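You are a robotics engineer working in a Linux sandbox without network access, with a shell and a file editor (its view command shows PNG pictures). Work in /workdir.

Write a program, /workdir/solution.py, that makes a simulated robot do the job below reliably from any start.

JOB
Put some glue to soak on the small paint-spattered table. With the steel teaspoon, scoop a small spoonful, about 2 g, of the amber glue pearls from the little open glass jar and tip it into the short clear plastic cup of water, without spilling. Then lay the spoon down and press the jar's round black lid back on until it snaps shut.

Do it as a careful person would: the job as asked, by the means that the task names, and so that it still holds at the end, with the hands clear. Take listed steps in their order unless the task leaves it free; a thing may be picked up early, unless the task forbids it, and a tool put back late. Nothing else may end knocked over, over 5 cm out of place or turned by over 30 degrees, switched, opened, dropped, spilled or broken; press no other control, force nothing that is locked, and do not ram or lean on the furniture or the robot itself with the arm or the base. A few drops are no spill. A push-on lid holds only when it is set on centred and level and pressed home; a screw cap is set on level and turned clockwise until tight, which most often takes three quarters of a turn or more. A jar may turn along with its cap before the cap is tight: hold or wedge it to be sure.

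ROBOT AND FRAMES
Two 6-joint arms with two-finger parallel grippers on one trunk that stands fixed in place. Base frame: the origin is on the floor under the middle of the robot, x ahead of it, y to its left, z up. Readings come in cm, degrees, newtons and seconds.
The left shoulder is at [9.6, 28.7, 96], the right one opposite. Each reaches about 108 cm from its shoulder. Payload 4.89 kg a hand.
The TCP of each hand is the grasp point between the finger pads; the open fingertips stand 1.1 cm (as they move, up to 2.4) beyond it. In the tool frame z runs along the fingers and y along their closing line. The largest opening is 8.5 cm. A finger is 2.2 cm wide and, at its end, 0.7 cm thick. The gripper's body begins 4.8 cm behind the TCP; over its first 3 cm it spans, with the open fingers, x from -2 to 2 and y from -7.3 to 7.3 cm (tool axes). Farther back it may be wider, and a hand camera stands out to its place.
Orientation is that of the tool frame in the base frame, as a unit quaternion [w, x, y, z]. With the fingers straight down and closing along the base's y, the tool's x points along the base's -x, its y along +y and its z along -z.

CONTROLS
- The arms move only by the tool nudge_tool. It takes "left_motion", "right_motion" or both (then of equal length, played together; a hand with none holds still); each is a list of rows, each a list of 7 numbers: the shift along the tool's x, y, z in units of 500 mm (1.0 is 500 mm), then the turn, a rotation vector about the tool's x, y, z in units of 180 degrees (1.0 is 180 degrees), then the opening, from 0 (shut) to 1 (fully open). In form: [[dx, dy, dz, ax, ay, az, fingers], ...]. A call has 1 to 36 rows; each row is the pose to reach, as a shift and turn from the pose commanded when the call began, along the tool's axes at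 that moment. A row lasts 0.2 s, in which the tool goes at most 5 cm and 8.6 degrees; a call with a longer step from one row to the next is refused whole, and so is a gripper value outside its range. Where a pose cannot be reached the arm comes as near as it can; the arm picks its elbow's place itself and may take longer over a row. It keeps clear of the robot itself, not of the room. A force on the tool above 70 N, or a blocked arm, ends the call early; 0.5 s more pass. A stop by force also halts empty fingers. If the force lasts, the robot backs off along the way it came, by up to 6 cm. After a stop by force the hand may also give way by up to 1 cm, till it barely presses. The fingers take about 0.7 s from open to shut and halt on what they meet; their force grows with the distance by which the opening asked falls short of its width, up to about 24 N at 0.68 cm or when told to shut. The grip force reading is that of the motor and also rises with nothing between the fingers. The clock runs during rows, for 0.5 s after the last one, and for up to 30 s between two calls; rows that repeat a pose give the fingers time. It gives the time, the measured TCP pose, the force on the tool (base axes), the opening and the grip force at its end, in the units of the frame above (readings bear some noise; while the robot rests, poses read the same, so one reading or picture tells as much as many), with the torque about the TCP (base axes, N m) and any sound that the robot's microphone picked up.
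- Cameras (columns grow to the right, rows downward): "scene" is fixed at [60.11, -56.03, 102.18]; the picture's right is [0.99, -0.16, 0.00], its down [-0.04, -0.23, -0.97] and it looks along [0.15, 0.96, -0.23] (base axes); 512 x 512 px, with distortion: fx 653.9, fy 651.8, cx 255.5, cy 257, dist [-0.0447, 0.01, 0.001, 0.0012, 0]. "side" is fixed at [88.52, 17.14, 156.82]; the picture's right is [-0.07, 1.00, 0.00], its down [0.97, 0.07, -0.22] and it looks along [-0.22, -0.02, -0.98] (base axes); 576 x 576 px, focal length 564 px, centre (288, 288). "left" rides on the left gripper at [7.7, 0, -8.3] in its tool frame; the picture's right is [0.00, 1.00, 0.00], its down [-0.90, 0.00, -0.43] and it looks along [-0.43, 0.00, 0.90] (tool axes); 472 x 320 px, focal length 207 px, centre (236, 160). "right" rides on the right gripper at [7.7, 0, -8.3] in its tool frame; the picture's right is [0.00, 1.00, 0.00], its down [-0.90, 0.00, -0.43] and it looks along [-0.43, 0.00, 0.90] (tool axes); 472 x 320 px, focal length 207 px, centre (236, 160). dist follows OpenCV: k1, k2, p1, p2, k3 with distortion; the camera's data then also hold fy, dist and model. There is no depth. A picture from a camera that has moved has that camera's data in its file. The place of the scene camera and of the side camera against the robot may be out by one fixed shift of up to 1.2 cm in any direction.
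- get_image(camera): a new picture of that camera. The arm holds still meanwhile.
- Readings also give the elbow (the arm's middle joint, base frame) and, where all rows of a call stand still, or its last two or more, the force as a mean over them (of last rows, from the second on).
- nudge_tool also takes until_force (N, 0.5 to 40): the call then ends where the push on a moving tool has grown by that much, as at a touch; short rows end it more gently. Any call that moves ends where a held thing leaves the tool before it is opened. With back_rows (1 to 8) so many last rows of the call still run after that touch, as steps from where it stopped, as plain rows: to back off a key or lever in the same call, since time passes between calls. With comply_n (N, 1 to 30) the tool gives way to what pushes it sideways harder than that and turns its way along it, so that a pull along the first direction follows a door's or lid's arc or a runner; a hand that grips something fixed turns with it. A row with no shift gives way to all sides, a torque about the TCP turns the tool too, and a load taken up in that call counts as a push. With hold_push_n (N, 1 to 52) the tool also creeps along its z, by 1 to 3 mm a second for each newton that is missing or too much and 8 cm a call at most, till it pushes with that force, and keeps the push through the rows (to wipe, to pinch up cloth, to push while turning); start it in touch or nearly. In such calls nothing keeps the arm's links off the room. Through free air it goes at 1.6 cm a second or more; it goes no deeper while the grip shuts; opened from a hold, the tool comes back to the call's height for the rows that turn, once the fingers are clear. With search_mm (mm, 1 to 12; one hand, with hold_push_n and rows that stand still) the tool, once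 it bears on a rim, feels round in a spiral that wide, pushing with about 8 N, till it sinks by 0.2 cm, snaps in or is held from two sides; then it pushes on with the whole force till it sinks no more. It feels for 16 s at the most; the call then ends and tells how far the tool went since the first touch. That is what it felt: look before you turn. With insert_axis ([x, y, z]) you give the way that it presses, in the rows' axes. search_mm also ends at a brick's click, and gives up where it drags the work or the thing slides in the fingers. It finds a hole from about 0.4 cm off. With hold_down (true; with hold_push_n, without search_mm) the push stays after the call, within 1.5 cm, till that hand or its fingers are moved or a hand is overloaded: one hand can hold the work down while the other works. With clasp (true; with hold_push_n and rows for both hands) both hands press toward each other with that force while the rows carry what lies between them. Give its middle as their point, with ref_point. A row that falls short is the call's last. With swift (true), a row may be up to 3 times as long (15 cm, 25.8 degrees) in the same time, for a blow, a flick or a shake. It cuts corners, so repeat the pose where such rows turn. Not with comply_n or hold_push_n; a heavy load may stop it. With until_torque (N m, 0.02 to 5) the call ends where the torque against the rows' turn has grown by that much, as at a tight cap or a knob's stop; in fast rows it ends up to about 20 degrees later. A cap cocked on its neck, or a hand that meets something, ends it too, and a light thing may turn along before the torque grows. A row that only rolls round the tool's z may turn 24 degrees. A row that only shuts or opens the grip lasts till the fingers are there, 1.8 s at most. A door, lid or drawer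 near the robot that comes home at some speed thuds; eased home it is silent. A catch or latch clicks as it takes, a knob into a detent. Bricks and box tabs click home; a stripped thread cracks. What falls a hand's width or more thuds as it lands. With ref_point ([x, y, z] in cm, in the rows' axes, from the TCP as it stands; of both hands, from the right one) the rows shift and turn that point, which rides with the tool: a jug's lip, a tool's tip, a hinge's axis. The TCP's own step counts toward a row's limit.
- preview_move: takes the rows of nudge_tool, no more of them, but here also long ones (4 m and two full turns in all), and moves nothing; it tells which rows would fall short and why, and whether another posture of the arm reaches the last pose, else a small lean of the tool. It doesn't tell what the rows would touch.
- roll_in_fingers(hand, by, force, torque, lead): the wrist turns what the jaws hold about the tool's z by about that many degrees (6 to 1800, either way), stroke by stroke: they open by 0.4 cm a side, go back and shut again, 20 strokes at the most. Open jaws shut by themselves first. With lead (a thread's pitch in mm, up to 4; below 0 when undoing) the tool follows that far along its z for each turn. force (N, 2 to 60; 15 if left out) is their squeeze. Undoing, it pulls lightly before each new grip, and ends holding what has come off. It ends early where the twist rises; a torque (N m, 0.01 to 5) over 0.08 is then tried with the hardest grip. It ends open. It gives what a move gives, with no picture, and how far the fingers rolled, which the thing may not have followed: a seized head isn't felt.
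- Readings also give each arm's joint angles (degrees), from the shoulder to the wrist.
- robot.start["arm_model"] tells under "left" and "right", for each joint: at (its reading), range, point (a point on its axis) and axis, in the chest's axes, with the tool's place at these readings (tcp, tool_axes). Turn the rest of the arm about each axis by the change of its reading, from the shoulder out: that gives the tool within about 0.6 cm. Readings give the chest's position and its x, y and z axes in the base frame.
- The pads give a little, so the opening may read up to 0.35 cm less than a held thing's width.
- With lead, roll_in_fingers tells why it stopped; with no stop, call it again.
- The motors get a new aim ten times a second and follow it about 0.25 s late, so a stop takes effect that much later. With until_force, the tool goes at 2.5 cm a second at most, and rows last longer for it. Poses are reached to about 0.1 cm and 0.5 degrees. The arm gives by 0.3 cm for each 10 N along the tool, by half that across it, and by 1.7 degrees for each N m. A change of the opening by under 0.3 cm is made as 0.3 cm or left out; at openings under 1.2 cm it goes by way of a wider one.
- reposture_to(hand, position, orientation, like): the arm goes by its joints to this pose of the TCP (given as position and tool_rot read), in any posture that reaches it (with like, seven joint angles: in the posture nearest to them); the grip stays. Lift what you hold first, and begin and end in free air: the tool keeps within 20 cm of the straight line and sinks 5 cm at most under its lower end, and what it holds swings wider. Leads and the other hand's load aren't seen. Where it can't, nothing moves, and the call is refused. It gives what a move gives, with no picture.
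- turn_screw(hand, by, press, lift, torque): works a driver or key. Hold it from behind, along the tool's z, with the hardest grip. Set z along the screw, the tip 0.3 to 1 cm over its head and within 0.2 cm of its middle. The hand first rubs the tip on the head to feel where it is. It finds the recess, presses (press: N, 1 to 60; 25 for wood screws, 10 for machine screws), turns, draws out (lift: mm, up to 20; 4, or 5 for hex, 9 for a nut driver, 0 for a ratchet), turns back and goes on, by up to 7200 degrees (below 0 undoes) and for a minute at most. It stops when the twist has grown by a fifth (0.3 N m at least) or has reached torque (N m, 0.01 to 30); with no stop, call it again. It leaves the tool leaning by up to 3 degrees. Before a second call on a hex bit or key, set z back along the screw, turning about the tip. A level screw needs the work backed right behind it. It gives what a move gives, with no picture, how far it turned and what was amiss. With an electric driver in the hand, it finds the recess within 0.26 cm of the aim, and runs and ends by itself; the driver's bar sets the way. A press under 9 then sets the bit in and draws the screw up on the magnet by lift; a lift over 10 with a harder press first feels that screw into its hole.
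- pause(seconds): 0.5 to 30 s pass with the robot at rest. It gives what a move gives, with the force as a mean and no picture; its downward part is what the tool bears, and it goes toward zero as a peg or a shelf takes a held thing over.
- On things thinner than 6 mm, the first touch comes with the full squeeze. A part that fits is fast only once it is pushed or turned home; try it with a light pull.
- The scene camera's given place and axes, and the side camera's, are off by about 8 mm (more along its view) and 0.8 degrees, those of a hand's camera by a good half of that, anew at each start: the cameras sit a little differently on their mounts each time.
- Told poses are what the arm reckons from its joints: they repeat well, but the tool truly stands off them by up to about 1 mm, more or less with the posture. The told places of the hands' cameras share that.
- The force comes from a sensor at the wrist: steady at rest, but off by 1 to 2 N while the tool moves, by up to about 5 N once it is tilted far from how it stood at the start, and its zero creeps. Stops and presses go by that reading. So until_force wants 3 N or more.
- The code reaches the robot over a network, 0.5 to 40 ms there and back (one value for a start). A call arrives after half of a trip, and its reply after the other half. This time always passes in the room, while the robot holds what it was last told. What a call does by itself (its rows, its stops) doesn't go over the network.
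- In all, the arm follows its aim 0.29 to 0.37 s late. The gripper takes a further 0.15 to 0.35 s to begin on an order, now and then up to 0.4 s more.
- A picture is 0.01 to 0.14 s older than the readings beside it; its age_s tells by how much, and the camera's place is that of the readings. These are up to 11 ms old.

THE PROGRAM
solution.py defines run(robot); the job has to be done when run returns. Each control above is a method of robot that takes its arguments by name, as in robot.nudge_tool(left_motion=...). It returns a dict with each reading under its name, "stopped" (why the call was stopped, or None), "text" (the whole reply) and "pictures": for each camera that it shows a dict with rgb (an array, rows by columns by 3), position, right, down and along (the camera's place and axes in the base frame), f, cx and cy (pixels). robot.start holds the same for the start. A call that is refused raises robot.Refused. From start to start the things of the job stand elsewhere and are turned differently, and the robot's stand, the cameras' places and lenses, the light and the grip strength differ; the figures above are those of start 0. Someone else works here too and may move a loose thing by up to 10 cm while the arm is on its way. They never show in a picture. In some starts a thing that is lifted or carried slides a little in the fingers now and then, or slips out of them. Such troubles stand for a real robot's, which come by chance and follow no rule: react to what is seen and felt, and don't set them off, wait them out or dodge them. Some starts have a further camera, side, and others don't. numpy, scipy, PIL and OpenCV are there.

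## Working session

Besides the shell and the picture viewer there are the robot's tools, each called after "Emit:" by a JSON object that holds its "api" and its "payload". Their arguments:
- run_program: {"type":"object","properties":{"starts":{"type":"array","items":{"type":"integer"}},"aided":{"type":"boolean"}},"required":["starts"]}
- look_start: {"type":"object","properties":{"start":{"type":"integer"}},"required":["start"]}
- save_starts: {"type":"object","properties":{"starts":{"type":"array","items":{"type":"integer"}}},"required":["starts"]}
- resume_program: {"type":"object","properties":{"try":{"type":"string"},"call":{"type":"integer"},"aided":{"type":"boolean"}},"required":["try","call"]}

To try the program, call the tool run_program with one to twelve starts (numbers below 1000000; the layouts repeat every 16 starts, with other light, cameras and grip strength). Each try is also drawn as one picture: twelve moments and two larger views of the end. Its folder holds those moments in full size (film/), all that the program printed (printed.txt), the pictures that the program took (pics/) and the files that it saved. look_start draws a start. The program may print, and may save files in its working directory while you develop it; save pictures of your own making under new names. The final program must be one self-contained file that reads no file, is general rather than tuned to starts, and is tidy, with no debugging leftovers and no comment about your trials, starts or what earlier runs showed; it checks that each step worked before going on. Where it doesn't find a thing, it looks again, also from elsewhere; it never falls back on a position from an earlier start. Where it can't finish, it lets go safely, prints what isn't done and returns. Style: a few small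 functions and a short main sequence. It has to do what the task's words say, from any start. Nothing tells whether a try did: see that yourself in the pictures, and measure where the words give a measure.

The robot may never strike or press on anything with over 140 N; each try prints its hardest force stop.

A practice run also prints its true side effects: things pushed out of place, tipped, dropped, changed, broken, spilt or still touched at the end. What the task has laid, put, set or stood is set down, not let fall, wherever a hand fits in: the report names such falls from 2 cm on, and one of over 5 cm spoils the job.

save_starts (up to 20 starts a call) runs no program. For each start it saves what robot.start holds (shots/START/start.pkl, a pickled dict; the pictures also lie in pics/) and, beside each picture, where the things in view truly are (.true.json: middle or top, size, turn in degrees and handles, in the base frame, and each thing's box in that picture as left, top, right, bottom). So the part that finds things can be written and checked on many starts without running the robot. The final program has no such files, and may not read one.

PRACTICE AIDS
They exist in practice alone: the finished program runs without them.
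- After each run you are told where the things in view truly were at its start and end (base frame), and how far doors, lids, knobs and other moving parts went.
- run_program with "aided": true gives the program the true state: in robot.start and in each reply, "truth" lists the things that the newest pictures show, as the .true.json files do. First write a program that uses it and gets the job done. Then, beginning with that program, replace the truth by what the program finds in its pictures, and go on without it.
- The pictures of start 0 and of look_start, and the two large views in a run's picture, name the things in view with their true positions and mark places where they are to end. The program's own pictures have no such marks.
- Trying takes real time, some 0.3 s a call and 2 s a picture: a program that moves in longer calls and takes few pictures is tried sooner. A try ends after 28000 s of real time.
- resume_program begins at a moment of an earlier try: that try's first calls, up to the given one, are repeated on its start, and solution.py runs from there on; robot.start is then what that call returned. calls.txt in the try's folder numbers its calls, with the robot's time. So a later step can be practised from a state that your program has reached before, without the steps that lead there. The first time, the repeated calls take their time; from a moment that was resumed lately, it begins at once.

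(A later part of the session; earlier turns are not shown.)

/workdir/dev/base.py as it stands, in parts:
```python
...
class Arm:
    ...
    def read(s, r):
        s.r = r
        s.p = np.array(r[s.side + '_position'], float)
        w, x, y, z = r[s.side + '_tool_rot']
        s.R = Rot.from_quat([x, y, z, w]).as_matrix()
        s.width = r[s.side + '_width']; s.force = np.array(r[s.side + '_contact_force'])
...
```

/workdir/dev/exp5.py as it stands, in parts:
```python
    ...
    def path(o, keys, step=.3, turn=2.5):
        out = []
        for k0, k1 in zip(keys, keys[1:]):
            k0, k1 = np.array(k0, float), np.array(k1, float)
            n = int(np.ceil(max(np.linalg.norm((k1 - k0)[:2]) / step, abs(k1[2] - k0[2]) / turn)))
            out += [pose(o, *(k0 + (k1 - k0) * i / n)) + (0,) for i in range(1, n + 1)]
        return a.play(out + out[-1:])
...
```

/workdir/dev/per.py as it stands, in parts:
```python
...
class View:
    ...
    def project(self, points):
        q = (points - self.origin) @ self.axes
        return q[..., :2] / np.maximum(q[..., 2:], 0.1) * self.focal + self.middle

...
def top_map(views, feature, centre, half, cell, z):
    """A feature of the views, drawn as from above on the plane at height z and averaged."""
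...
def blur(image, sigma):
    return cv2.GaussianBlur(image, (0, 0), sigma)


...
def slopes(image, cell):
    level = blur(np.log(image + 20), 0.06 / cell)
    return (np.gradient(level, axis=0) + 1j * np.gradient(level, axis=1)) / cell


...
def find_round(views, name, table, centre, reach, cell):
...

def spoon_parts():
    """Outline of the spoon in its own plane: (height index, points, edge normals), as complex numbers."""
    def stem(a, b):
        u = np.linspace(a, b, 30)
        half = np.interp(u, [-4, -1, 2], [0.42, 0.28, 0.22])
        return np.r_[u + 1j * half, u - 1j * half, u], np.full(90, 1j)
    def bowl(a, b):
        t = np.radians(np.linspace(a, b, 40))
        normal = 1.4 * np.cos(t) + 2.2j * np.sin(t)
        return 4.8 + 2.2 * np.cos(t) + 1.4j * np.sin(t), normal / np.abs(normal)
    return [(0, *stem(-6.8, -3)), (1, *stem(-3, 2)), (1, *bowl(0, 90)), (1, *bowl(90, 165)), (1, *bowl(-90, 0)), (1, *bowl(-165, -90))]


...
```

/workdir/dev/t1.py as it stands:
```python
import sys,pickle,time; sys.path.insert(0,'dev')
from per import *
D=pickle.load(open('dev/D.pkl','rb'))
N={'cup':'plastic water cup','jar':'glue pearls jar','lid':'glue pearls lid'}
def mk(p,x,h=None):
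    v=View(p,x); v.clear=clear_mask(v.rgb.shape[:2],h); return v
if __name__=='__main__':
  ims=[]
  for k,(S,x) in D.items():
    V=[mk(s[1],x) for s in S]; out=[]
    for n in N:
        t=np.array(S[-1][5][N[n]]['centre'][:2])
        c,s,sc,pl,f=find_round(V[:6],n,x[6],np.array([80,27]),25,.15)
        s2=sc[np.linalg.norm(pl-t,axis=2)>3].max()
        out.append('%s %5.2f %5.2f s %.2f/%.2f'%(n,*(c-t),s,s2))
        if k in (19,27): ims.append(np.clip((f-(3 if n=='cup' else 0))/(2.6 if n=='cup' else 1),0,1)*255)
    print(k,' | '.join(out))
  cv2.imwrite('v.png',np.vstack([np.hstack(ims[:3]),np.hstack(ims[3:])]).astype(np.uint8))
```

View /workdir/v.png

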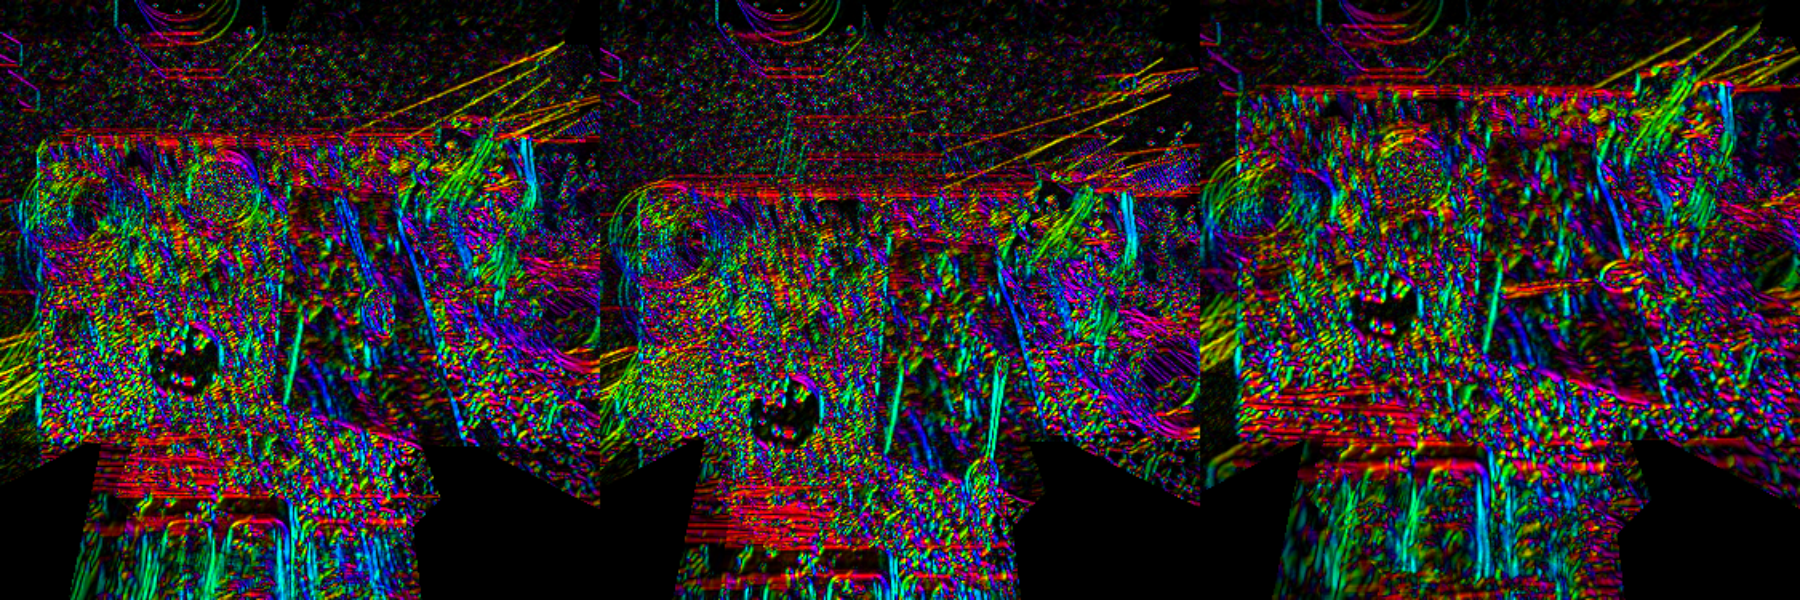

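```bash
cd /workdir; cat > dev/t4.py <<'E'
import sys; sys.path.insert(0,'dev')
from t1 import *
def hp(image,cell):
    l=blur(np.log(image+20),.1/cell); return (l-blur(l,1.0/cell)).transpose(2,0,1)
rows=[]
for k in (17,19,26,27):
    S,x=D[k]; V=[mk(s[1],x) for s in S[:6]]; c=np.array([82,30])
    row=[]
    for z in (66.3,67):
        m,_=top_map(V,hp,c,22,.12,z); m2,_=top_map(V,lambda i,c:hp(i,c)**2,c,22,.12,z)
        var=np.maximum(m2-m**2,0).mean(0)
        row.append(np.clip(np.sqrt(var)*900,0,255))
        if z<67: row.append(np.clip(var/(blur(m2.mean(0),1.5)+.05**2)*255,0,255))
    e,_=top_map(V,lambda i,c:abs(slopes(i,c)).mean(2),c,22,.12,67)
    row.append(np.clip(e*150,0,255))
    rows.append(np.hstack(row))
cv2.imwrite('v.png',np.vstack(rows).astype(np.uint8))
E
python3 dev/t4.py
```

```text
(no output)
```

View /workdir/v.png

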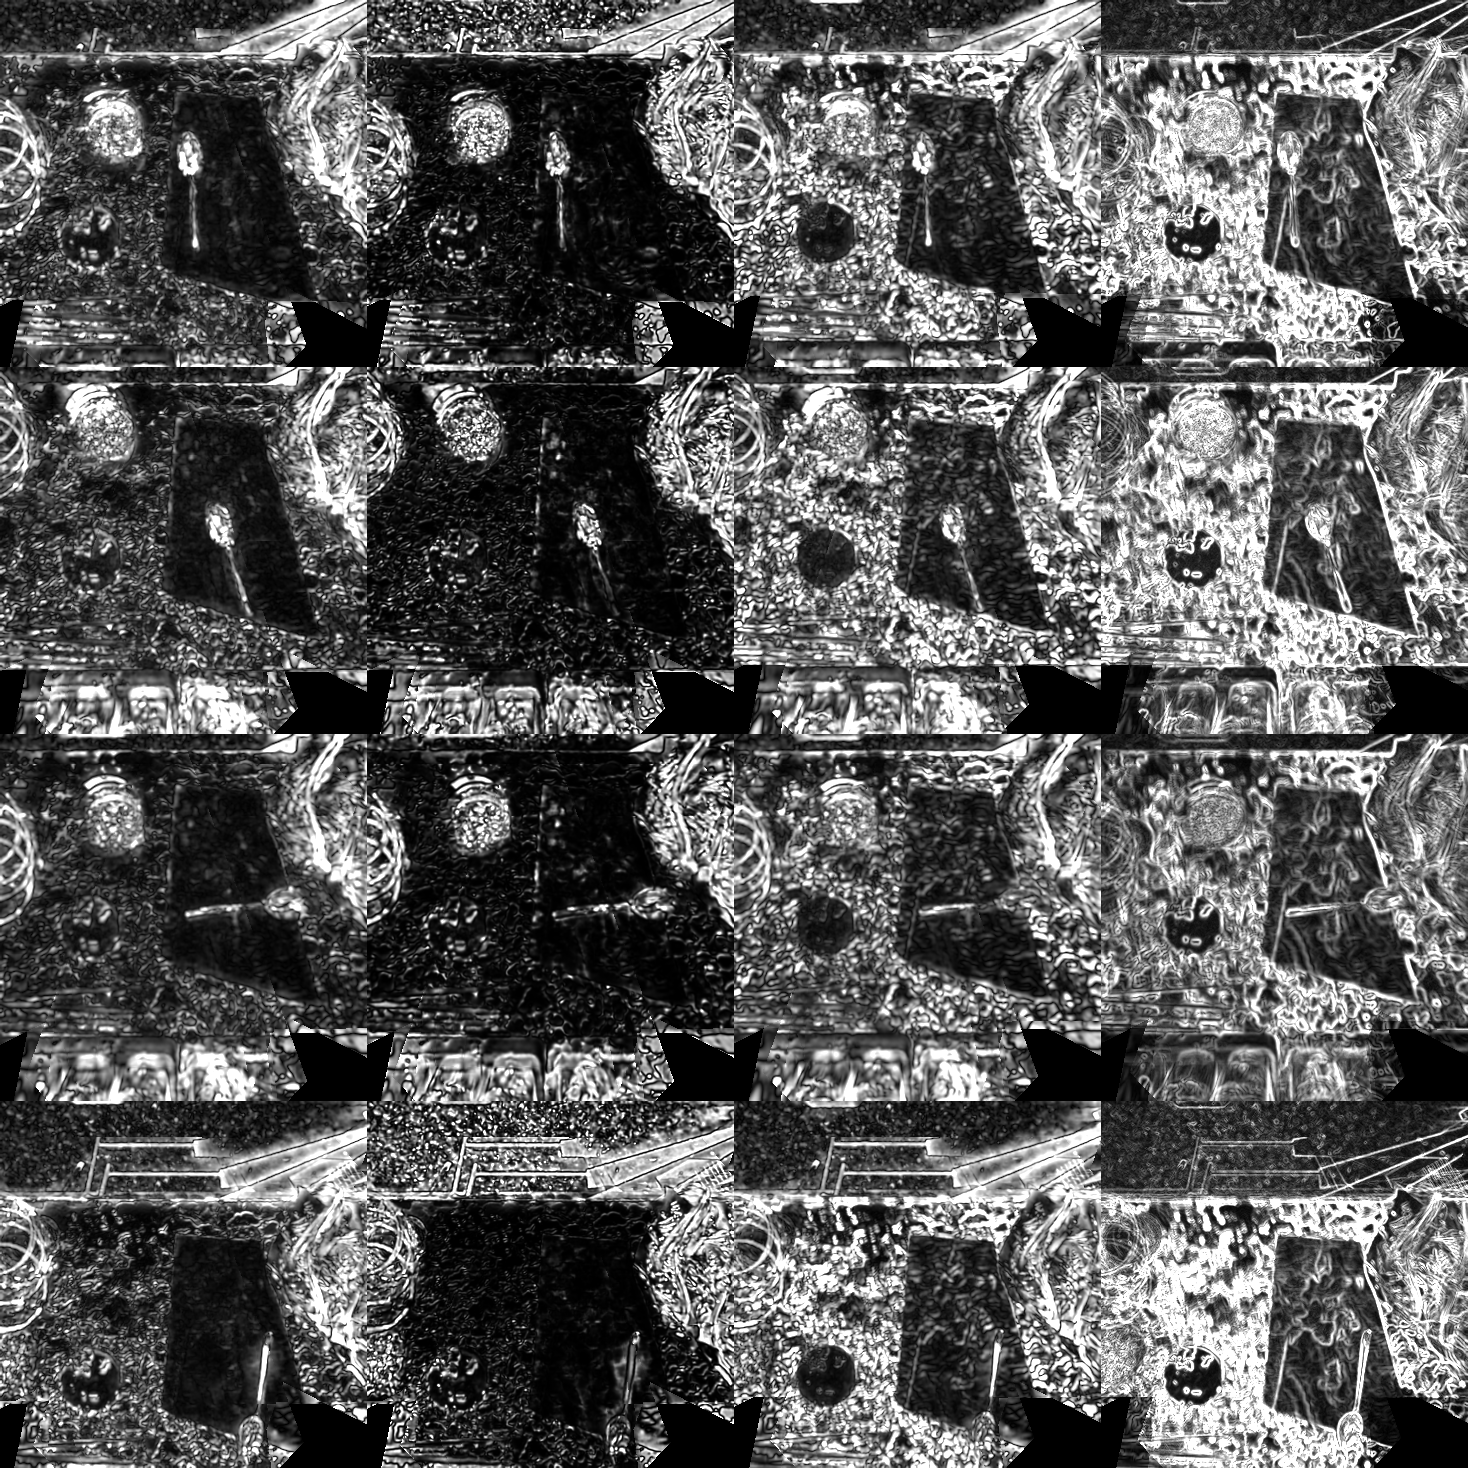

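```bash
cd /workdir; python3 - <<'E'
s=open('dev/per.py').read()
s=s[:s.index('def spoon_parts')]+'''
def detail(image, cell):
    level = blur(np.log(image + 20), 0.1 / cell)
    return (level - blur(level, 1 / cell)).transpose(2, 0, 1)


def stem(first, last, aside=0.0):
    u = np.linspace(first, last, 40)
    return np.r_[u + 1j * aside, u - 1j * aside]


def bowl(grow=0.0):
    t = np.linspace(-2.8, 2.8, 100)
    return 4.8 + (2.2 + grow) * np.cos(t) + 1j * (1.4 + grow) * np.sin(t)


def gather(field, points, cell, weights=1.0):
    """For each cell of the field, the mean of weights * field over points (complex, cm) laid about it."""
    n = int(np.abs(points).max() / cell) + 2
    kernel = np.zeros((2 * n + 1, 2 * n + 1), np.float32)
    np.add.at(kernel, (np.rint(points.real / cell).astype(int) + n, np.rint(points.imag / cell).astype(int) + n), weights)
    return cv2.filter2D(field.astype(np.float32), -1, kernel / len(points))


def outline_score(field, points, cell):
    normals = np.gradient(points) * 1j
    normals = (normals / np.abs(normals)) ** 2
    return gather(field.real, points, cell, normals.real) + gather(field.imag, points, cell, normals.imag)


def find_spoon(views, table, centre, reach, cell, yaws):
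    mean, places = top_map(views, detail, centre, reach + 9, cell, table + 0.3)
    square, _ = top_map(views, lambda image, cell: detail(image, cell) ** 2, centre, reach + 9, cell, table + 0.3)
    shine = np.log(np.maximum(square - mean ** 2, 0).mean(axis=0) + 0.04 ** 2) / 2
    low, high = (top_map(views, edges, centre, reach + 9, cell, table + z)[0] for z in (0.65, 1.45))
    out = []; edge = round(9 / cell)
    for yaw in yaws:
        turn = np.exp(1j * np.radians(yaw))
        g = lambda p: gather(shine, p * turn, cell)
        o = lambda f, p: outline_score(f, p * turn, cell)
        u = np.linspace(-6.8, -3, 30); w = np.linspace(-3, 2, 30)
        parts = [g(stem(-6.8, 2)) - g(stem(-6.8, 2, 1.3)), g(bowl(-0.6)) - g(bowl(1.0)),
                 (o(low, u + 0.35j) + o(low, u - 0.35j) + o(high, w + 0.22j) + o(high, w - 0.22j)) / 4, o(high, bowl())]
        out.append([p[edge:-edge, edge:-edge] for p in parts])
    return np.array(out), places[edge:-edge, edge:-edge]
'''
open('dev/per.py','w').write(s)
E
cat > dev/t3.py <<'E'
import sys; sys.path.insert(0,'dev')
from t1 import *
np.set_printoptions(linewidth=200,precision=2,suppress=True)
yaws=np.arange(0,360,4); ims=[]
for k,(S,x) in D.items():
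    V=[mk(s[1],x) for s in S]; T=S[-1][5]['teaspoon']; t=np.array(T['centre'][:2]); t0=time.time()
    P,pl=find_spoon(V[:6],x[6],np.array([82,30]),20,.2,yaws); P=np.maximum(P,0)
    near=(np.linalg.norm(pl-t,axis=2)<2)[None]&(abs((yaws-T['yaw']+180)%360-180)<20)[:,None,None]
    o=[]
    for sc in (P[:,:2].prod(1)**.5,P[:,2:].prod(1)**.5,P.prod(1)**.25):
        i=np.unravel_index((sc*near).argmax(),sc.shape); j=np.unravel_index((sc*~near).argmax(),sc.shape)
        o.append('%.2f/%.2f'%(sc[i],sc[j]))
    print(k,'%.1fs'%(time.time()-t0),o,pl[i[1:]]-t,(yaws[i[0]]-T['yaw']+180)%360-180,P[i[0],:,i[1],i[2]],'2nd',pl[j[1:]]-t,(yaws[j[0]]-T['yaw']+180)%360-180,P[j[0],:,j[1],j[2]])
E
python3 dev/t3.py
```

```text
17 14.8s ['1.36/1.13', '0.44/0.39', '0.76/0.42'] [0.1 0. ] 0.0 [1.24 1.39 0.47 0.41] 2nd [2.1 0.2] 0.0 [1.08 1.18 0.3  0.08]
18 14.5s ['1.62/1.06', '0.49/0.42', '0.83/0.46'] [ 0.3 -0.1] 0.0 [1.33 1.61 0.66 0.34] 2nd [-12.7  11.3] 168.0 [0.78 0.66 0.42 0.21]
19 14.6s ['1.32/1.07', '0.50/0.39', '0.76/0.45'] [0.1 0.1] 1.0 [1.17 1.19 0.6  0.41] 2nd [-18.7  11.3] 125.0 [1.14 0.54 0.35 0.2 ]
20 12.0s ['1.59/1.10', '0.47/0.39', '0.76/0.44'] [0.  0.2] -2.0 [1.55 1.24 0.48 0.36] 2nd [-2.  -0.4] 2.0 [1.25 0.46 0.37 0.18]
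21 9.1s ['1.36/1.15', '0.50/0.40', '0.73/0.45'] [0.2 0. ] 1.0 [0.94 1.2  0.52 0.48] 2nd [ 2.  -0.4] -3.0 [1.06 1.25 0.3  0.1 ]
22 13.1s ['1.74/1.17', '0.65/0.46', '0.92/0.52'] [0.  0.1] -1.0 [1.12 1.55 0.65 0.64] 2nd [2.  0.1] 3.0 [1.15 0.85 0.44 0.17]
23 15.2s ['1.60/1.30', '0.58/0.36', '0.85/0.54'] [-0.1  0.2] -3.0 [1.62 1.2  0.48 0.55] 2nd [2.1 0.8] 1.0 [1.56 0.9  0.33 0.19]
27 15.2s ['1.22/0.99', '0.62/0.45', '0.60/0.53'] [1.8 0.1] 5.0 [1.24 0.65 0.65 0.25] 2nd [ 2.4 -0.3] 1.0 [0.86 0.46 0.63 0.32]
24 14.8s ['1.46/1.08', '0.74/0.43', '0.96/0.52'] [0.  0.3] 1.0 [1.58 0.98 0.99 0.55] 2nd [1.4 1.5] -3.0 [1.63 0.69 0.65 0.1 ]
25 15.2s ['1.37/1.12', '0.64/0.40', '0.84/0.43'] [0.1 0.1] 0.0 [1.28 0.94 0.87 0.47] 2nd [2.3 2.3] 4.0 [0.96 0.66 0.37 0.15]
26 10.2s ['1.17/0.98', '0.46/0.37', '0.62/0.43'] [ 0.1 -0.3] 1.0 [1.14 0.63 0.4  0.52] 2nd [-16.3   9.5] -135.0 [1.11 0.5  0.32 0.2 ]
28 8.8s ['1.36/1.12', '0.81/0.38', '0.88/0.51'] [0. 0.] 0.0 [1.19 0.78 0.83 0.78] 2nd [ 0.  -0.2] -172.0 [0.76 0.79 0.41 0.28]
29 12.5s ['1.09/0.91', '0.58/0.38', '0.63/0.44'] [0. 0.] 1.0 [0.74 0.65 0.69 0.49] 2nd [3.  0.2] 5.0 [1.2  0.45 0.52 0.14]
30 16.5s ['1.58/1.14', '0.47/0.41', '0.77/0.45'] [0.  0.2] -2.0 [1.35 1.27 0.35 0.57] 2nd [2.2 0.6] -2.0 [1.4  0.56 0.31 0.16]
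31 16.2s ['1.18/0.95', '0.51/0.39', '0.50/0.41'] [0.  0.3] 0.0 [0.58 0.44 0.48 0.49] 2nd [ 10.8 -22.7] -20.0 [0.41 0.58 0.53 0.23]
```

```bash
cd /workdir; python3 - <<'E'
s=open('dev/per.py').read()
s=s[:s.index('def stem(')]+'''
def sample(image, pixels):
    flat = pixels.reshape(-1, pixels.shape[-2], 2).astype(np.float32)
    return np.concatenate([cv2.remap(image, flat[i:i + 30000], None, cv2.INTER_LINEAR) for i in range(0, len(flat), 30000)])


def edge_field(view):
    s = slopes(view.rgb.astype(np.float32), 0.085) * 0.085
    field = (s ** 2).mean(axis=2) / (blur((np.abs(s) ** 2).mean(axis=2), 1.5) + NOISE ** 2) * view.clear
    return np.dstack([field.real, field.imag]).astype(np.float32)
NOISE=0.04

def edge_match(view, outlines):
    """How well the picture's edges run along each point of the outlines (..., points, 3)."""
    pixels = view.project(outlines)
    du, dv = np.moveaxis(np.gradient(pixels, axis=-2), -1, 0)
    field = sample(view.edges, pixels)
    return (field[..., 0] * (dv * dv - du * du) - field[..., 1] * 2 * du * dv) / (du * du + dv * dv + 1e-9)


def climb(score, tries, spread):
    rng = np.random.default_rng(0)
    for scale in (1, 0.6, 0.35, 0.2, 0.1):
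        best = tries[np.argsort(-score(tries))[:40]]
        tries = np.r_[best, (best + rng.normal(size=(25, *best.shape)) * spread * scale).reshape(-1, best.shape[1])]
    scores = score(tries)
    return tries[scores.argmax()], scores.max()


def spoon_outline():
    u = np.linspace(-6.9, 2.5, 25)
    side = np.c_[u, np.interp(u, [-4, -1, 2.5], [0.38, 0.26, 0.2]), np.interp(u, [-7, -4, -1, 1, 2, 2.5], [0.2, 0.37, 1.07, 1.4, 1.45, 1.3])]
    t = np.linspace(2.85, -2.85, 40)
    rim = np.c_[4.8 + 2.22 * np.cos(t), 1.4 * np.sin(t), np.full(40, 1.07)]
    return np.r_[side, rim, side[::-1] * [1, -1, 1]]
OUTLINE = spoon_outline()
IS_BOWL = OUTLINE[:, 0] > 2.55


def placed(points, poses, z):
    flat = (points[:, 0] + 1j * points[:, 1]) * np.exp(1j * np.radians(poses[:, 2:])) + poses[:, :1] + 1j * poses[:, 1:2]
    return np.dstack([flat.real, flat.imag, np.broadcast_to(points[:, 2] + z, flat.shape)])


def outline_score(views, table, poses):
    match = sum(edge_match(view, placed(OUTLINE, poses, table + 0.35)) for view in views) / len(views)
    return np.sqrt(np.maximum(match[:, IS_BOWL].mean(axis=1), 0) * np.maximum(match[:, ~IS_BOWL].mean(axis=1), 0))


def find_spoon(views, table, centre, reach, skip=None):
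    cell = 0.15
    mean, places = top_map(views, detail, centre, reach + 9, cell, table + 0.3)
    square, _ = top_map(views, lambda image, cell: detail(image, cell) ** 2, centre, reach + 9, cell, table + 0.3)
    shine = blur(np.log(np.maximum(square - mean ** 2, 0).mean(axis=0) + 0.04 ** 2) / 2, 1)
    u, t = np.linspace(-6.6, 1.8, 8), np.exp(1j * np.linspace(-2.4, 2.4, 8))
    probes = np.r_[u, u + 1.3j * (-1) ** np.arange(8), 4.8 + 1.4 * t.real + 0.7j * t.imag, 4.8 + 3.2 * t.real + 2.4j * t.imag]
    probes = np.c_[probes.real, probes.imag, np.zeros(32)]

    def shine_score(poses):
        cells = (placed(probes, poses, 0)[..., :2] - places[0, 0]) / cell
        handle, beside, bowl, around = sample(shine, cells[..., ::-1]).reshape(-1, 4, 8).mean(axis=2).T
        return np.sqrt(np.maximum(handle - beside, 0) * np.maximum(bowl - around, 0))

    steps = np.arange(-reach, reach, 0.5)
    tries = np.stack(np.meshgrid(centre[0] + steps, centre[1] + steps, np.arange(0, 360, 6)), axis=-1).reshape(-1, 3)
    if skip is not None: tries=tries[skip(tries)]
    tries = tries[np.argsort(-shine_score(tries))[:3000]]
    return climb(lambda poses: np.sqrt(shine_score(poses) * outline_score(views, table, poses)), tries, [0.3, 0.3, 2])
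'''
open('dev/per.py','w').write(s)
s=open('dev/t1.py').read().replace("h); return v","h); v.edges=edge_field(v); return v")
open('dev/t1.py','w').write(s)
E
cat > dev/t3.py <<'E'
import sys; sys.path.insert(0,'dev')
from t1 import *
np.set_printoptions(linewidth=200,precision=2,suppress=True)
def err(p,t): return np.r_[p[:2]-t[:2],(p[2]-t[2]+180)%360-180]
rng=np.random.default_rng(1)
for k,(S,x) in D.items():
    V=[mk(s[1],x) for s in S]; T=S[-1][5]['teaspoon']; t=np.array(T['centre'][:2]+[T['yaw']]); t0=time.time()
    p,s=find_spoon(V[:6],x[6],np.array([82,30]),20); t0=time.time()-t0
    p2,s2=find_spoon(V[:6],x[6],np.array([82,30]),20,lambda q:np.linalg.norm(q[:,:2]-t[:2],axis=1)>5)
    o=''
    for i in (6,7,8):
        f=lambda q:outline_score([V[i]],x[6],q)
        a,sa=climb(f,p+rng.normal(size=(1000,3))*[.4,.4,3],[.2,.2,2])
        sb=max(climb(f,p+d+rng.normal(size=(1000,3))*[.4,.4,3],[.2,.2,2])[1] for d in ([0,3,0],[0,-3,0],[3,0,0],[-3,0,0]))
        o+=' | %s %.2f/%.2f'%(err(a,t),sa,sb)
    print(k,'%.1fs'%t0,err(p,t),'%.2f/%.2f'%(s,s2),o)
E
python3 dev/t3.py
```

```text
17 4.0s [-14.28  16.51 139.05] 0.35/0.35  | [-14.14  16.84 140.04] 0.00/0.18 | [-14.72  16.3  139.55] 0.00/0.00 | [-13.16  15.53 144.31] 0.26/0.29
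18 3.7s [ 0.69  0.09 -4.15] 0.58/0.35  | [  1.2    0.99 -12.71] 0.22/0.24 | [-0.07 -0.02 -9.11] 0.40/0.35 | [ 0.41  0.07 -7.01] 0.38/0.26
19 4.2s [-20.05  12.17 124.96] 0.35/0.35  | [-20.71  11.94 125.17] 0.00/0.00 | [-19.82  12.51 125.85] 0.00/0.00 | [-19.78  11.78 126.84] 0.00/0.00
20 4.3s [-10.46  11.63 -54.86] 0.34/0.34  | [ -9.22  11.2  -59.44] 0.16/0.22 | [-10.1   11.39 -51.57] 0.24/0.29 | [-10.09  11.19 -54.37] 0.41/0.39
21 3.9s [-0.04  0.42 -5.1 ] 0.46/0.35  | [ -0.59   0.15 -11.  ] 0.18/0.27 | [  0.03   0.87 -10.72] 0.42/0.38 | [-0.11  0.31 -4.31] 0.36/0.32
22 4.2s [-12.75  15.6  -36.5 ] 0.36/0.36  | [-11.18  15.62 -38.78] 0.15/0.20 | [-13.21  16.2  -39.54] 0.00/0.18 | [-11.91  15.02 -30.07] 0.38/0.35
23 4.9s [-15.58  15.41 -46.44] 0.34/0.34  | [-15.51  15.38 -45.95] 0.00/0.10 | [-16.61  14.91 -42.89] 0.00/0.00 | [-14.14  14.57 -42.11] 0.14/0.22
27 5.6s [-20.14 -27.3   42.27] 0.30/0.30  | [-20.2  -27.11  40.5 ] 0.00/0.00 | [-20.04 -27.98  48.  ] 0.00/0.00 | [-20.13 -27.13  40.55] 0.00/0.00
24 4.3s [-0.83 -0.7   0.83] 0.52/0.36  | [-0.4  -0.25  0.76] 0.41/0.40 | [-0.33 -0.23  0.7 ] 0.39/0.40 | [-0.52 -0.26  0.15] 0.51/0.38
25 2.4s [ 0.23 -0.47  3.87] 0.50/0.35  | [-0.64 -0.87  0.85] 0.55/0.35 | [-0.29 -0.61  0.89] 0.58/0.44 | [-0.25 -0.7   2.15] 0.46/0.39
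26 2.0s [ -17.55   10.32 -135.13] 0.33/0.33  | [ -17.33    9.97 -133.75] 0.00/0.00 | [ -18.02   10.04 -134.88] 0.00/0.00 | [ -17.33   10.88 -134.63] 0.00/0.09
28 2.0s [ 0.74  0.74 -1.71] 0.43/0.33  | [0.73 0.01 3.31] 0.33/0.38 | [ 0.8   0.76 -1.14] 0.40/0.27 | [ 0.35  0.24 -1.03] 0.39/0.34
29 4.6s [-20.4    7.13 -27.57] 0.29/0.29  | [-20.1    6.4  -28.92] 0.00/0.00 | [-20.58   6.7  -24.5 ] 0.00/0.00 | [-20.41   6.61 -24.28] 0.00/0.00
30 4.7s [  -7.    -26.   -162.99] 0.28/0.28  | [  -6.37  -26.19 -160.82] 0.00/0.00 | [  -6.63  -26.81 -167.06] 0.00/0.00 | [  -7.38  -25.83 -162.1 ] 0.00/0.00
31 4.5s [0.42 0.04 4.36] 0.28/0.23  | [ 0.56 -0.62  2.64] 0.21/0.22 | [-0.71  0.42  4.77] 0.34/0.23 | [-0.46  0.23  4.39] 0.29/0.23
```

```bash
cd /workdir; sed -i 's/(dv \* dv - du \* du)/(du * du - dv * dv)/' dev/per.py; python3 dev/t3.py
```

```text
17 4.0s [ 0.09 -0.07 -0.35] 0.84/0.40  | [ 0.09 -0.05 -0.26] 0.87/0.45 | [ 0.17 -0.15 -0.93] 0.73/0.36 | [ 0.06 -0.08 -0.82] 0.72/0.39
18 3.7s [ 0.1  -0.03  0.04] 0.96/0.42  | [ 0.11 -0.04 -0.08] 0.96/0.45 | [ 0.06 -0.12 -0.24] 0.82/0.43 | [ 0.09 -0.1  -0.39] 1.03/0.38
19 4.1s [0.22 0.1  0.27] 0.80/0.48  | [0.26 0.11 0.05] 1.04/0.50 | [0.26 0.11 0.15] 0.71/0.33 | [0.26 0.14 0.07] 0.74/0.32
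20 3.3s [-0.04  0.02 -0.97] 0.77/0.40  | [ 0.02 -0.07  0.14] 0.85/0.44 | [ 0.28 -0.06  0.01] 0.74/0.46 | [-0.01 -0.08  0.28] 0.69/0.50
21 2.8s [ 0.18 -0.03  0.84] 0.82/0.41  | [ 0.26 -0.12  0.25] 1.16/0.53 | [ 0.16 -0.11  0.36] 0.87/0.41 | [ 0.28 -0.1   0.24] 1.08/0.63
22 2.0s [-0.02  0.07 -0.34] 1.02/0.48  | [-0.14  0.06 -0.38] 0.72/0.42 | [-0.2  -0.06  0.22] 0.88/0.40 | [-0.19  0.01 -0.06] 0.87/0.44
23 3.8s [-0.06  0.1  -0.59] 1.04/0.45  | [0.02 0.06 0.03] 1.05/0.47 | [-0.01  0.02  0.4 ] 0.97/0.49 | [0.05 0.09 0.17] 0.84/0.44
27 4.2s [0.05 0.01 0.61] 0.64/0.41  | [ 0.06 -0.01  0.27] 0.81/0.50 | [0.05 0.03 0.54] 1.14/0.56 | [-0.02  0.04  0.75] 0.95/0.64
24 4.2s [-0.1   0.15  0.39] 0.91/0.44  | [0.01 0.21 0.04] 1.00/0.45 | [0.   0.13 0.65] 0.98/0.35 | [-0.05  0.21  0.07] 1.09/0.41
25 4.4s [ 0.19  0.11 -0.13] 0.88/0.40  | [ 0.01 -0.02 -0.41] 0.78/0.57 | [0.18 0.15 0.23] 0.80/0.46 | [ 0.17  0.1  -0.14] 0.76/0.52
26 4.3s [ 0.01 -0.15  0.35] 0.67/0.41  | [ 0.17 -0.2   1.  ] 0.66/0.42 | [ 0.12 -0.26  1.76] 0.64/0.39 | [-0.03 -0.02  1.1 ] 0.62/0.53
28 4.3s [ 0.02 -0.08 -0.22] 0.87/0.41  | [ 0.08  0.02 -0.52] 1.06/0.48 | [ 0.11 -0.04 -0.05] 1.19/0.37 | [ 0.1  -0.   -0.27] 1.18/0.39
29 4.7s [0.09 0.01 0.05] 0.65/0.45  | [-0.01  0.05 -0.21] 0.86/0.41 | [0.02 0.01 0.06] 0.99/0.43 | [ 0.09  0.01 -0.06] 0.94/0.63
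30 4.2s [ 0.11  0.01 -0.35] 0.74/0.44  | [ 0.1  -0.06  0.36] 0.94/0.51 | [ 0.09 -0.01 -0.46] 0.83/0.39 | [ 0.05  0.04 -0.52] 0.75/0.46
31 3.2s [-0.04  0.31  0.22] 0.47/0.42  | [0.07 0.12 0.32] 0.63/0.42 | [-0.02  0.19  1.03] 0.90/0.48 | [0.1  0.09 0.02] 0.73/0.41
```

```bash
cd /workdir; cat > dev/t5.py <<'E'
import sys; sys.path.insert(0,'dev')
from t1 import *
np.set_printoptions(linewidth=250,precision=2,suppress=True)
def circ(c,r,z):
    t=np.linspace(0,2*np.pi,120); c=np.atleast_2d(c)
    return np.dstack([c[:,:1]+r*np.cos(t),c[:,1:2]+r*np.sin(t),np.full((len(c),120),z)])
rng=np.random.default_rng(0)
rs=np.arange(2.8,3.75,.05); zs=np.arange(0,5.6,.25); A=0; E=[]
for k,(S,x) in D.items():
    V=[mk(s[1],x) for s in S]; T=S[-1][5]; t=np.array(T[N['jar']]['centre'][:2]); tl=np.array(T[N['lid']]['centre'][:2])
    l,sl=climb(lambda c:sum(edge_match(v,circ(c,3.65,67.1)) for v in V[13:15]).mean(1)/2,tl+rng.normal(size=(300,2))*.3,[.1,.1])
    l2=find_round(V[13:15],'lid',x[6],tl,1,.04)[0]
    a=find_round(V[9:10],'jar',x[6],t,1,.04)[0]; b=find_round(V[10:12],'jar',x[6],t,1,.04)[0]
    o=l-tl
    A=A+np.array([[np.mean([edge_match(v,circ(t+o,r,66+z)).mean() for v in V[9:13]]) for r in rs] for z in zs])/len(D)
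    e,se=climb(lambda c:edge_match(V[9],circ(c,3.38,71)).mean(1),a+rng.normal(size=(300,2))*.2,[.05,.05])
    e2,se2=climb(lambda c:sum(edge_match(v,circ(c,3.38,71)) for v in V[9:12]).mean(1)/3,a+rng.normal(size=(300,2))*.2,[.05,.05])
    print(k,'lid',o,'%.2f'%sl,l2-l,'jar amber',a-t-o,b-t-o,'edge',e-t-o,'%.2f'%se,e2-t-o,'%.2f'%se2); E.append(np.r_[a-t-o,b-t-o,e-t-o,e2-t-o])
print(np.mean(E,0),np.std(E,0)); print('    ',rs)
for z,a in zip(zs,A): print('%.2f'%z,a)
E
python3 dev/t5.py
```

```text
17 lid [-0.06 -0.1 ] 0.47 [-0.02  0.02] jar amber [0.18 0.06] [0.3  0.06] edge [ 0.09 -0.  ] 0.74 [ 0.1  -0.01] 0.56
18 lid [-0.08 -0.02] 0.51 [ 0.   -0.06] jar amber [0.24 0.02] [ 0.28 -0.06] edge [ 0.12 -0.01] 0.77 [ 0.13 -0.02] 0.63
19 lid [-0.05 -0.11] 0.44 [0.05 0.11] jar amber [0.49 0.35] [0.37 0.19] edge [0.14 0.15] 0.76 [0.16 0.15] 0.62
20 lid [ 0.01 -0.05] 0.53 [-0.05  0.01] jar amber [0.07 0.05] [0.11 0.05] edge [-0.01  0.  ] 0.76 [0.   0.01] 0.60
21 lid [ 0.04 -0.05] 0.50 [0.   0.01] jar amber [ 0.04 -0.03] [0.12 0.09] edge [0.25 0.18] 0.68 [0.09 0.01] 0.51
22 lid [0.06 0.02] 0.56 [-0.06 -0.02] jar amber [-0.14  0.06] [0.06 0.14] edge [-0.07 -0.01] 0.57 [-0.03 -0.03] 0.47
23 lid [-0.04  0.07] 0.50 [-0.04  0.01] jar amber [0.12 0.05] [0.2  0.05] edge [ 0.2  -0.19] 0.41 [-0.11 -0.15] 0.33
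27 lid [0.04 0.02] 0.53 [ 0.   -0.02] jar amber [0.24 0.02] [ 0.16 -0.06] edge [0.03 0.2 ] 0.50 [0.03 0.2 ] 0.43
24 lid [-0.11  0.08] 0.46 [0.03 0.16] jar amber [0.63 0.72] [0.35 0.16] edge [0.32 0.22] 0.45 [0.27 0.26] 0.31
25 lid [ 0.04 -0.01] 0.49 [-0.04  0.01] jar amber [0.16 0.01] [0.32 0.01] edge [0.07 0.02] 0.75 [ 0.08 -0.01] 0.54
26 lid [-0.11 -0.22] 0.41 [0.03 0.14] jar amber [0.31 0.22] [0.31 0.18] edge [0.2  0.19] 0.62 [0.19 0.19] 0.47
28 lid [-0.09 -0.06] 0.46 [0.09 0.1 ] jar amber [0.49 0.46] [0.45 0.3 ] edge [0.17 0.1 ] 0.96 [0.18 0.11] 0.75
29 lid [-0.05  0.15] 0.45 [ 0.01 -0.07] jar amber [ 0.17 -0.11] [ 0.17 -0.07] edge [ 0.11 -0.14] 0.60 [ 0.13 -0.12] 0.55
30 lid [ 0.01 -0.03] 0.49 [-0.01 -0.01] jar amber [ 0.11 -0.01] [ 0.15 -0.01] edge [ 0.07 -0.03] 0.68 [ 0.1  -0.04] 0.58
31 lid [-0.    0.13] 0.52 [-0.04 -0.05] jar amber [-0.12 -0.05] [ 0.   -0.13] edge [-0.01 -0.04] 0.48 [ 0.02 -0.06] 0.39
[0.2  0.12 0.22 0.06 0.11 0.04 0.09 0.03] [0.21 0.22 0.12 0.11 0.1  0.12 0.09 0.12]
     [2.8  2.85 2.9  2.95 3.   3.05 3.1  3.15 3.2  3.25 3.3  3.35 3.4  3.45 3.5  3.55 3.6  3.65 3.7  3.75]
0.00 [0.14 0.14 0.14 0.15 0.17 0.18 0.19 0.22 0.25 0.25 0.23 0.19 0.15 0.13 0.11 0.1  0.09 0.1  0.12 0.13]
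0.25 [0.15 0.15 0.15 0.17 0.17 0.18 0.19 0.21 0.23 0.25 0.25 0.23 0.19 0.15 0.11 0.1  0.1  0.11 0.13 0.14]
0.50 [0.16 0.16 0.17 0.18 0.18 0.19 0.2  0.2  0.22 0.24 0.27 0.27 0.23 0.17 0.13 0.11 0.11 0.13 0.14 0.14]
0.75 [0.16 0.17 0.17 0.18 0.2  0.22 0.22 0.2  0.2  0.23 0.25 0.27 0.26 0.21 0.16 0.14 0.14 0.14 0.14 0.14]
1.00 [0.16 0.17 0.18 0.21 0.23 0.23 0.22 0.21 0.21 0.22 0.24 0.27 0.28 0.26 0.21 0.17 0.16 0.15 0.14 0.14]
1.25 [0.17 0.19 0.2  0.22 0.22 0.23 0.23 0.24 0.23 0.23 0.23 0.25 0.28 0.29 0.26 0.21 0.17 0.14 0.13 0.14]
1.50 [0.16 0.18 0.21 0.22 0.23 0.24 0.26 0.27 0.26 0.24 0.24 0.25 0.27 0.28 0.27 0.24 0.19 0.16 0.15 0.15]
1.75 [0.15 0.18 0.22 0.25 0.26 0.27 0.28 0.28 0.28 0.26 0.25 0.24 0.25 0.26 0.27 0.25 0.22 0.19 0.16 0.14]
2.00 [0.17 0.19 0.22 0.26 0.3  0.3  0.29 0.28 0.28 0.27 0.26 0.25 0.25 0.25 0.25 0.25 0.23 0.2  0.17 0.14]
2.25 [0.18 0.21 0.25 0.29 0.32 0.32 0.3  0.27 0.25 0.26 0.26 0.26 0.25 0.24 0.24 0.23 0.22 0.21 0.19 0.15]
2.50 [0.2  0.27 0.31 0.32 0.3  0.3  0.29 0.27 0.25 0.24 0.24 0.25 0.26 0.26 0.25 0.23 0.21 0.19 0.18 0.16]
2.75 [0.25 0.3  0.33 0.31 0.29 0.28 0.28 0.27 0.24 0.21 0.22 0.25 0.29 0.29 0.24 0.2  0.19 0.19 0.18 0.17]
3.00 [0.25 0.28 0.31 0.32 0.3  0.27 0.25 0.24 0.24 0.23 0.23 0.24 0.26 0.26 0.25 0.22 0.21 0.19 0.18 0.18]
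3.25 [0.23 0.26 0.3  0.32 0.3  0.27 0.25 0.22 0.22 0.23 0.23 0.24 0.24 0.25 0.25 0.24 0.22 0.2  0.19 0.18]
3.50 [0.21 0.25 0.28 0.3  0.3  0.27 0.24 0.21 0.21 0.23 0.24 0.24 0.25 0.24 0.23 0.24 0.25 0.23 0.2  0.18]
3.75 [0.19 0.22 0.24 0.24 0.24 0.25 0.26 0.25 0.23 0.23 0.24 0.25 0.25 0.25 0.25 0.25 0.24 0.22 0.19 0.17]
4.00 [0.16 0.16 0.16 0.17 0.19 0.23 0.28 0.29 0.26 0.24 0.24 0.28 0.28 0.26 0.24 0.23 0.22 0.2  0.19 0.17]
4.25 [0.13 0.12 0.11 0.12 0.15 0.21 0.26 0.3  0.32 0.3  0.28 0.27 0.26 0.26 0.25 0.23 0.21 0.2  0.18 0.16]
4.50 [0.11 0.09 0.08 0.1  0.13 0.17 0.22 0.28 0.34 0.35 0.32 0.28 0.27 0.28 0.27 0.22 0.17 0.14 0.13 0.13]
4.75 [0.09 0.09 0.1  0.1  0.1  0.12 0.17 0.26 0.34 0.38 0.39 0.37 0.32 0.26 0.2  0.16 0.14 0.12 0.12 0.13]
5.00 [0.09 0.09 0.08 0.07 0.08 0.11 0.18 0.27 0.34 0.37 0.39 0.36 0.29 0.23 0.18 0.15 0.12 0.11 0.1  0.1 ]
5.25 [0.07 0.08 0.07 0.08 0.12 0.17 0.22 0.23 0.25 0.31 0.36 0.36 0.31 0.23 0.16 0.11 0.1  0.1  0.1  0.09]
5.50 [0.08 0.1  0.1  0.1  0.12 0.17 0.21 0.22 0.25 0.29 0.28 0.26 0.24 0.2  0.15 0.12 0.11 0.1  0.09 0.08]
```

```bash
cd /workdir; cat > dev/t5.py <<'E'
import sys; sys.path.insert(0,'dev')
from t1 import *
np.set_printoptions(linewidth=250,precision=2,suppress=True)
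def circ(c,r,z):
    t=np.linspace(0,2*np.pi,90); c=np.atleast_2d(c)
    return np.dstack([c[:,:1]+r*np.cos(t),c[:,1:2]+r*np.sin(t),np.full((len(c),90),z)])
rng=np.random.default_rng(0)
M={'a':[(3.38,5)],'b':[(3.3,4.9)],'c':[(3.3,4.9),(3.0,2.3),(3.3,.4)],'d':[(3.38,5),(3.22,4.8)],'e':[(3.38,5),(3.22,4.8),(3.0,2.3),(3.3,.4)]}
E={}
for k,(S,x) in D.items():
    V=[mk(s[1],x) for s in S]; T=S[-1][5]; t=np.array(T[N['jar']]['centre'][:2]); tl=np.array(T[N['lid']]['centre'][:2])
    a=find_round(V[9:10],'jar',x[6],t,1,.1)[0]
    for m in M:
      for nm,vs in (('1',V[9:10]),('2',V[10:12])):
        e,se=climb(lambda c:sum(edge_match(v,circ(c,r,x[6]+z)) for v in vs for r,z in M[m]).mean(1),a+rng.normal(size=(300,2))*.4,[.05,.05])
        E.setdefault(m+nm,[]).append(e-t)
    E.setdefault('lid amber',[]).append(find_round(V[13:15],'lid',x[6],tl,1,.04)[0]-tl)
    for r in (3.55,3.65):
      E.setdefault('lid edge%g'%r,[]).append(climb(lambda c:sum(edge_match(v,circ(c,r,x[6]+1.05)) for v in V[13:15]).mean(1)/2,tl+rng.normal(size=(300,2))*.3,[.1,.1])[0]-tl)
for m,e in E.items(): e=np.array(e); print(m,e.mean(0),e.std(0),np.linalg.norm(e,axis=1))
E
python3 dev/t5.py
```

```text
a1 [0.08 0.01] [0.07 0.09] [0.1  0.06 0.11 0.05 0.32 0.02 0.19 0.11 0.21 0.13 0.12 0.08 0.06 0.12 0.09]
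a2 [ 0.06 -0.  ] [0.08 0.07] [0.1  0.07 0.13 0.04 0.14 0.04 0.22 0.13 0.19 0.12 0.08 0.12 0.09 0.12 0.08]
b1 [0.   0.02] [0.08 0.09] [0.12 0.05 0.03 0.17 0.21 0.1  0.16 0.13 0.09 0.03 0.07 0.06 0.04 0.05 0.21]
b2 [-0.03  0.  ] [0.06 0.08] [0.1  0.1  0.02 0.08 0.06 0.09 0.12 0.17 0.2  0.03 0.08 0.07 0.   0.07 0.12]
c1 [0.06 0.04] [0.13 0.21] [0.14 0.04 0.   0.15 0.27 0.1  0.86 0.19 0.09 0.17 0.08 0.02 0.03 0.06 0.18]
c2 [-0.03 -0.  ] [0.03 0.08] [0.12 0.1  0.01 0.1  0.07 0.06 0.13 0.03 0.18 0.03 0.1  0.09 0.01 0.08 0.05]
d1 [0.07 0.01] [0.04 0.07] [0.1  0.05 0.11 0.04 0.16 0.04 0.08 0.11 0.21 0.13 0.12 0.08 0.07 0.11 0.1 ]
d2 [0.05 0.01] [0.05 0.07] [0.09 0.05 0.08 0.05 0.14 0.03 0.09 0.14 0.19 0.12 0.09 0.1  0.08 0.11 0.08]
e1 [0.07 0.01] [0.04 0.07] [0.09 0.06 0.09 0.06 0.17 0.05 0.06 0.11 0.21 0.12 0.12 0.07 0.08 0.13 0.1 ]
e2 [ 0.02 -0.  ] [0.06 0.1 ] [0.18 0.07 0.11 0.09 0.12 0.02 0.15 0.15 0.15 0.11 0.1  0.12 0.04 0.11 0.07]
lid amber [-0.03  0.01] [0.04 0.08] [0.11 0.11 0.   0.06 0.06 0.   0.11 0.04 0.25 0.   0.11 0.04 0.09 0.04 0.09]
lid edge3.55 [0.02 0.01] [0.04 0.08] [0.1  0.07 0.03 0.05 0.1  0.05 0.08 0.09 0.23 0.06 0.07 0.06 0.08 0.07 0.1 ]
lid edge3.65 [-0.06 -0.03] [0.04 0.1 ] [0.22 0.18 0.08 0.1  0.11 0.03 0.13 0.03 0.16 0.13 0.1  0.06 0.18 0.11 0.11]
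```

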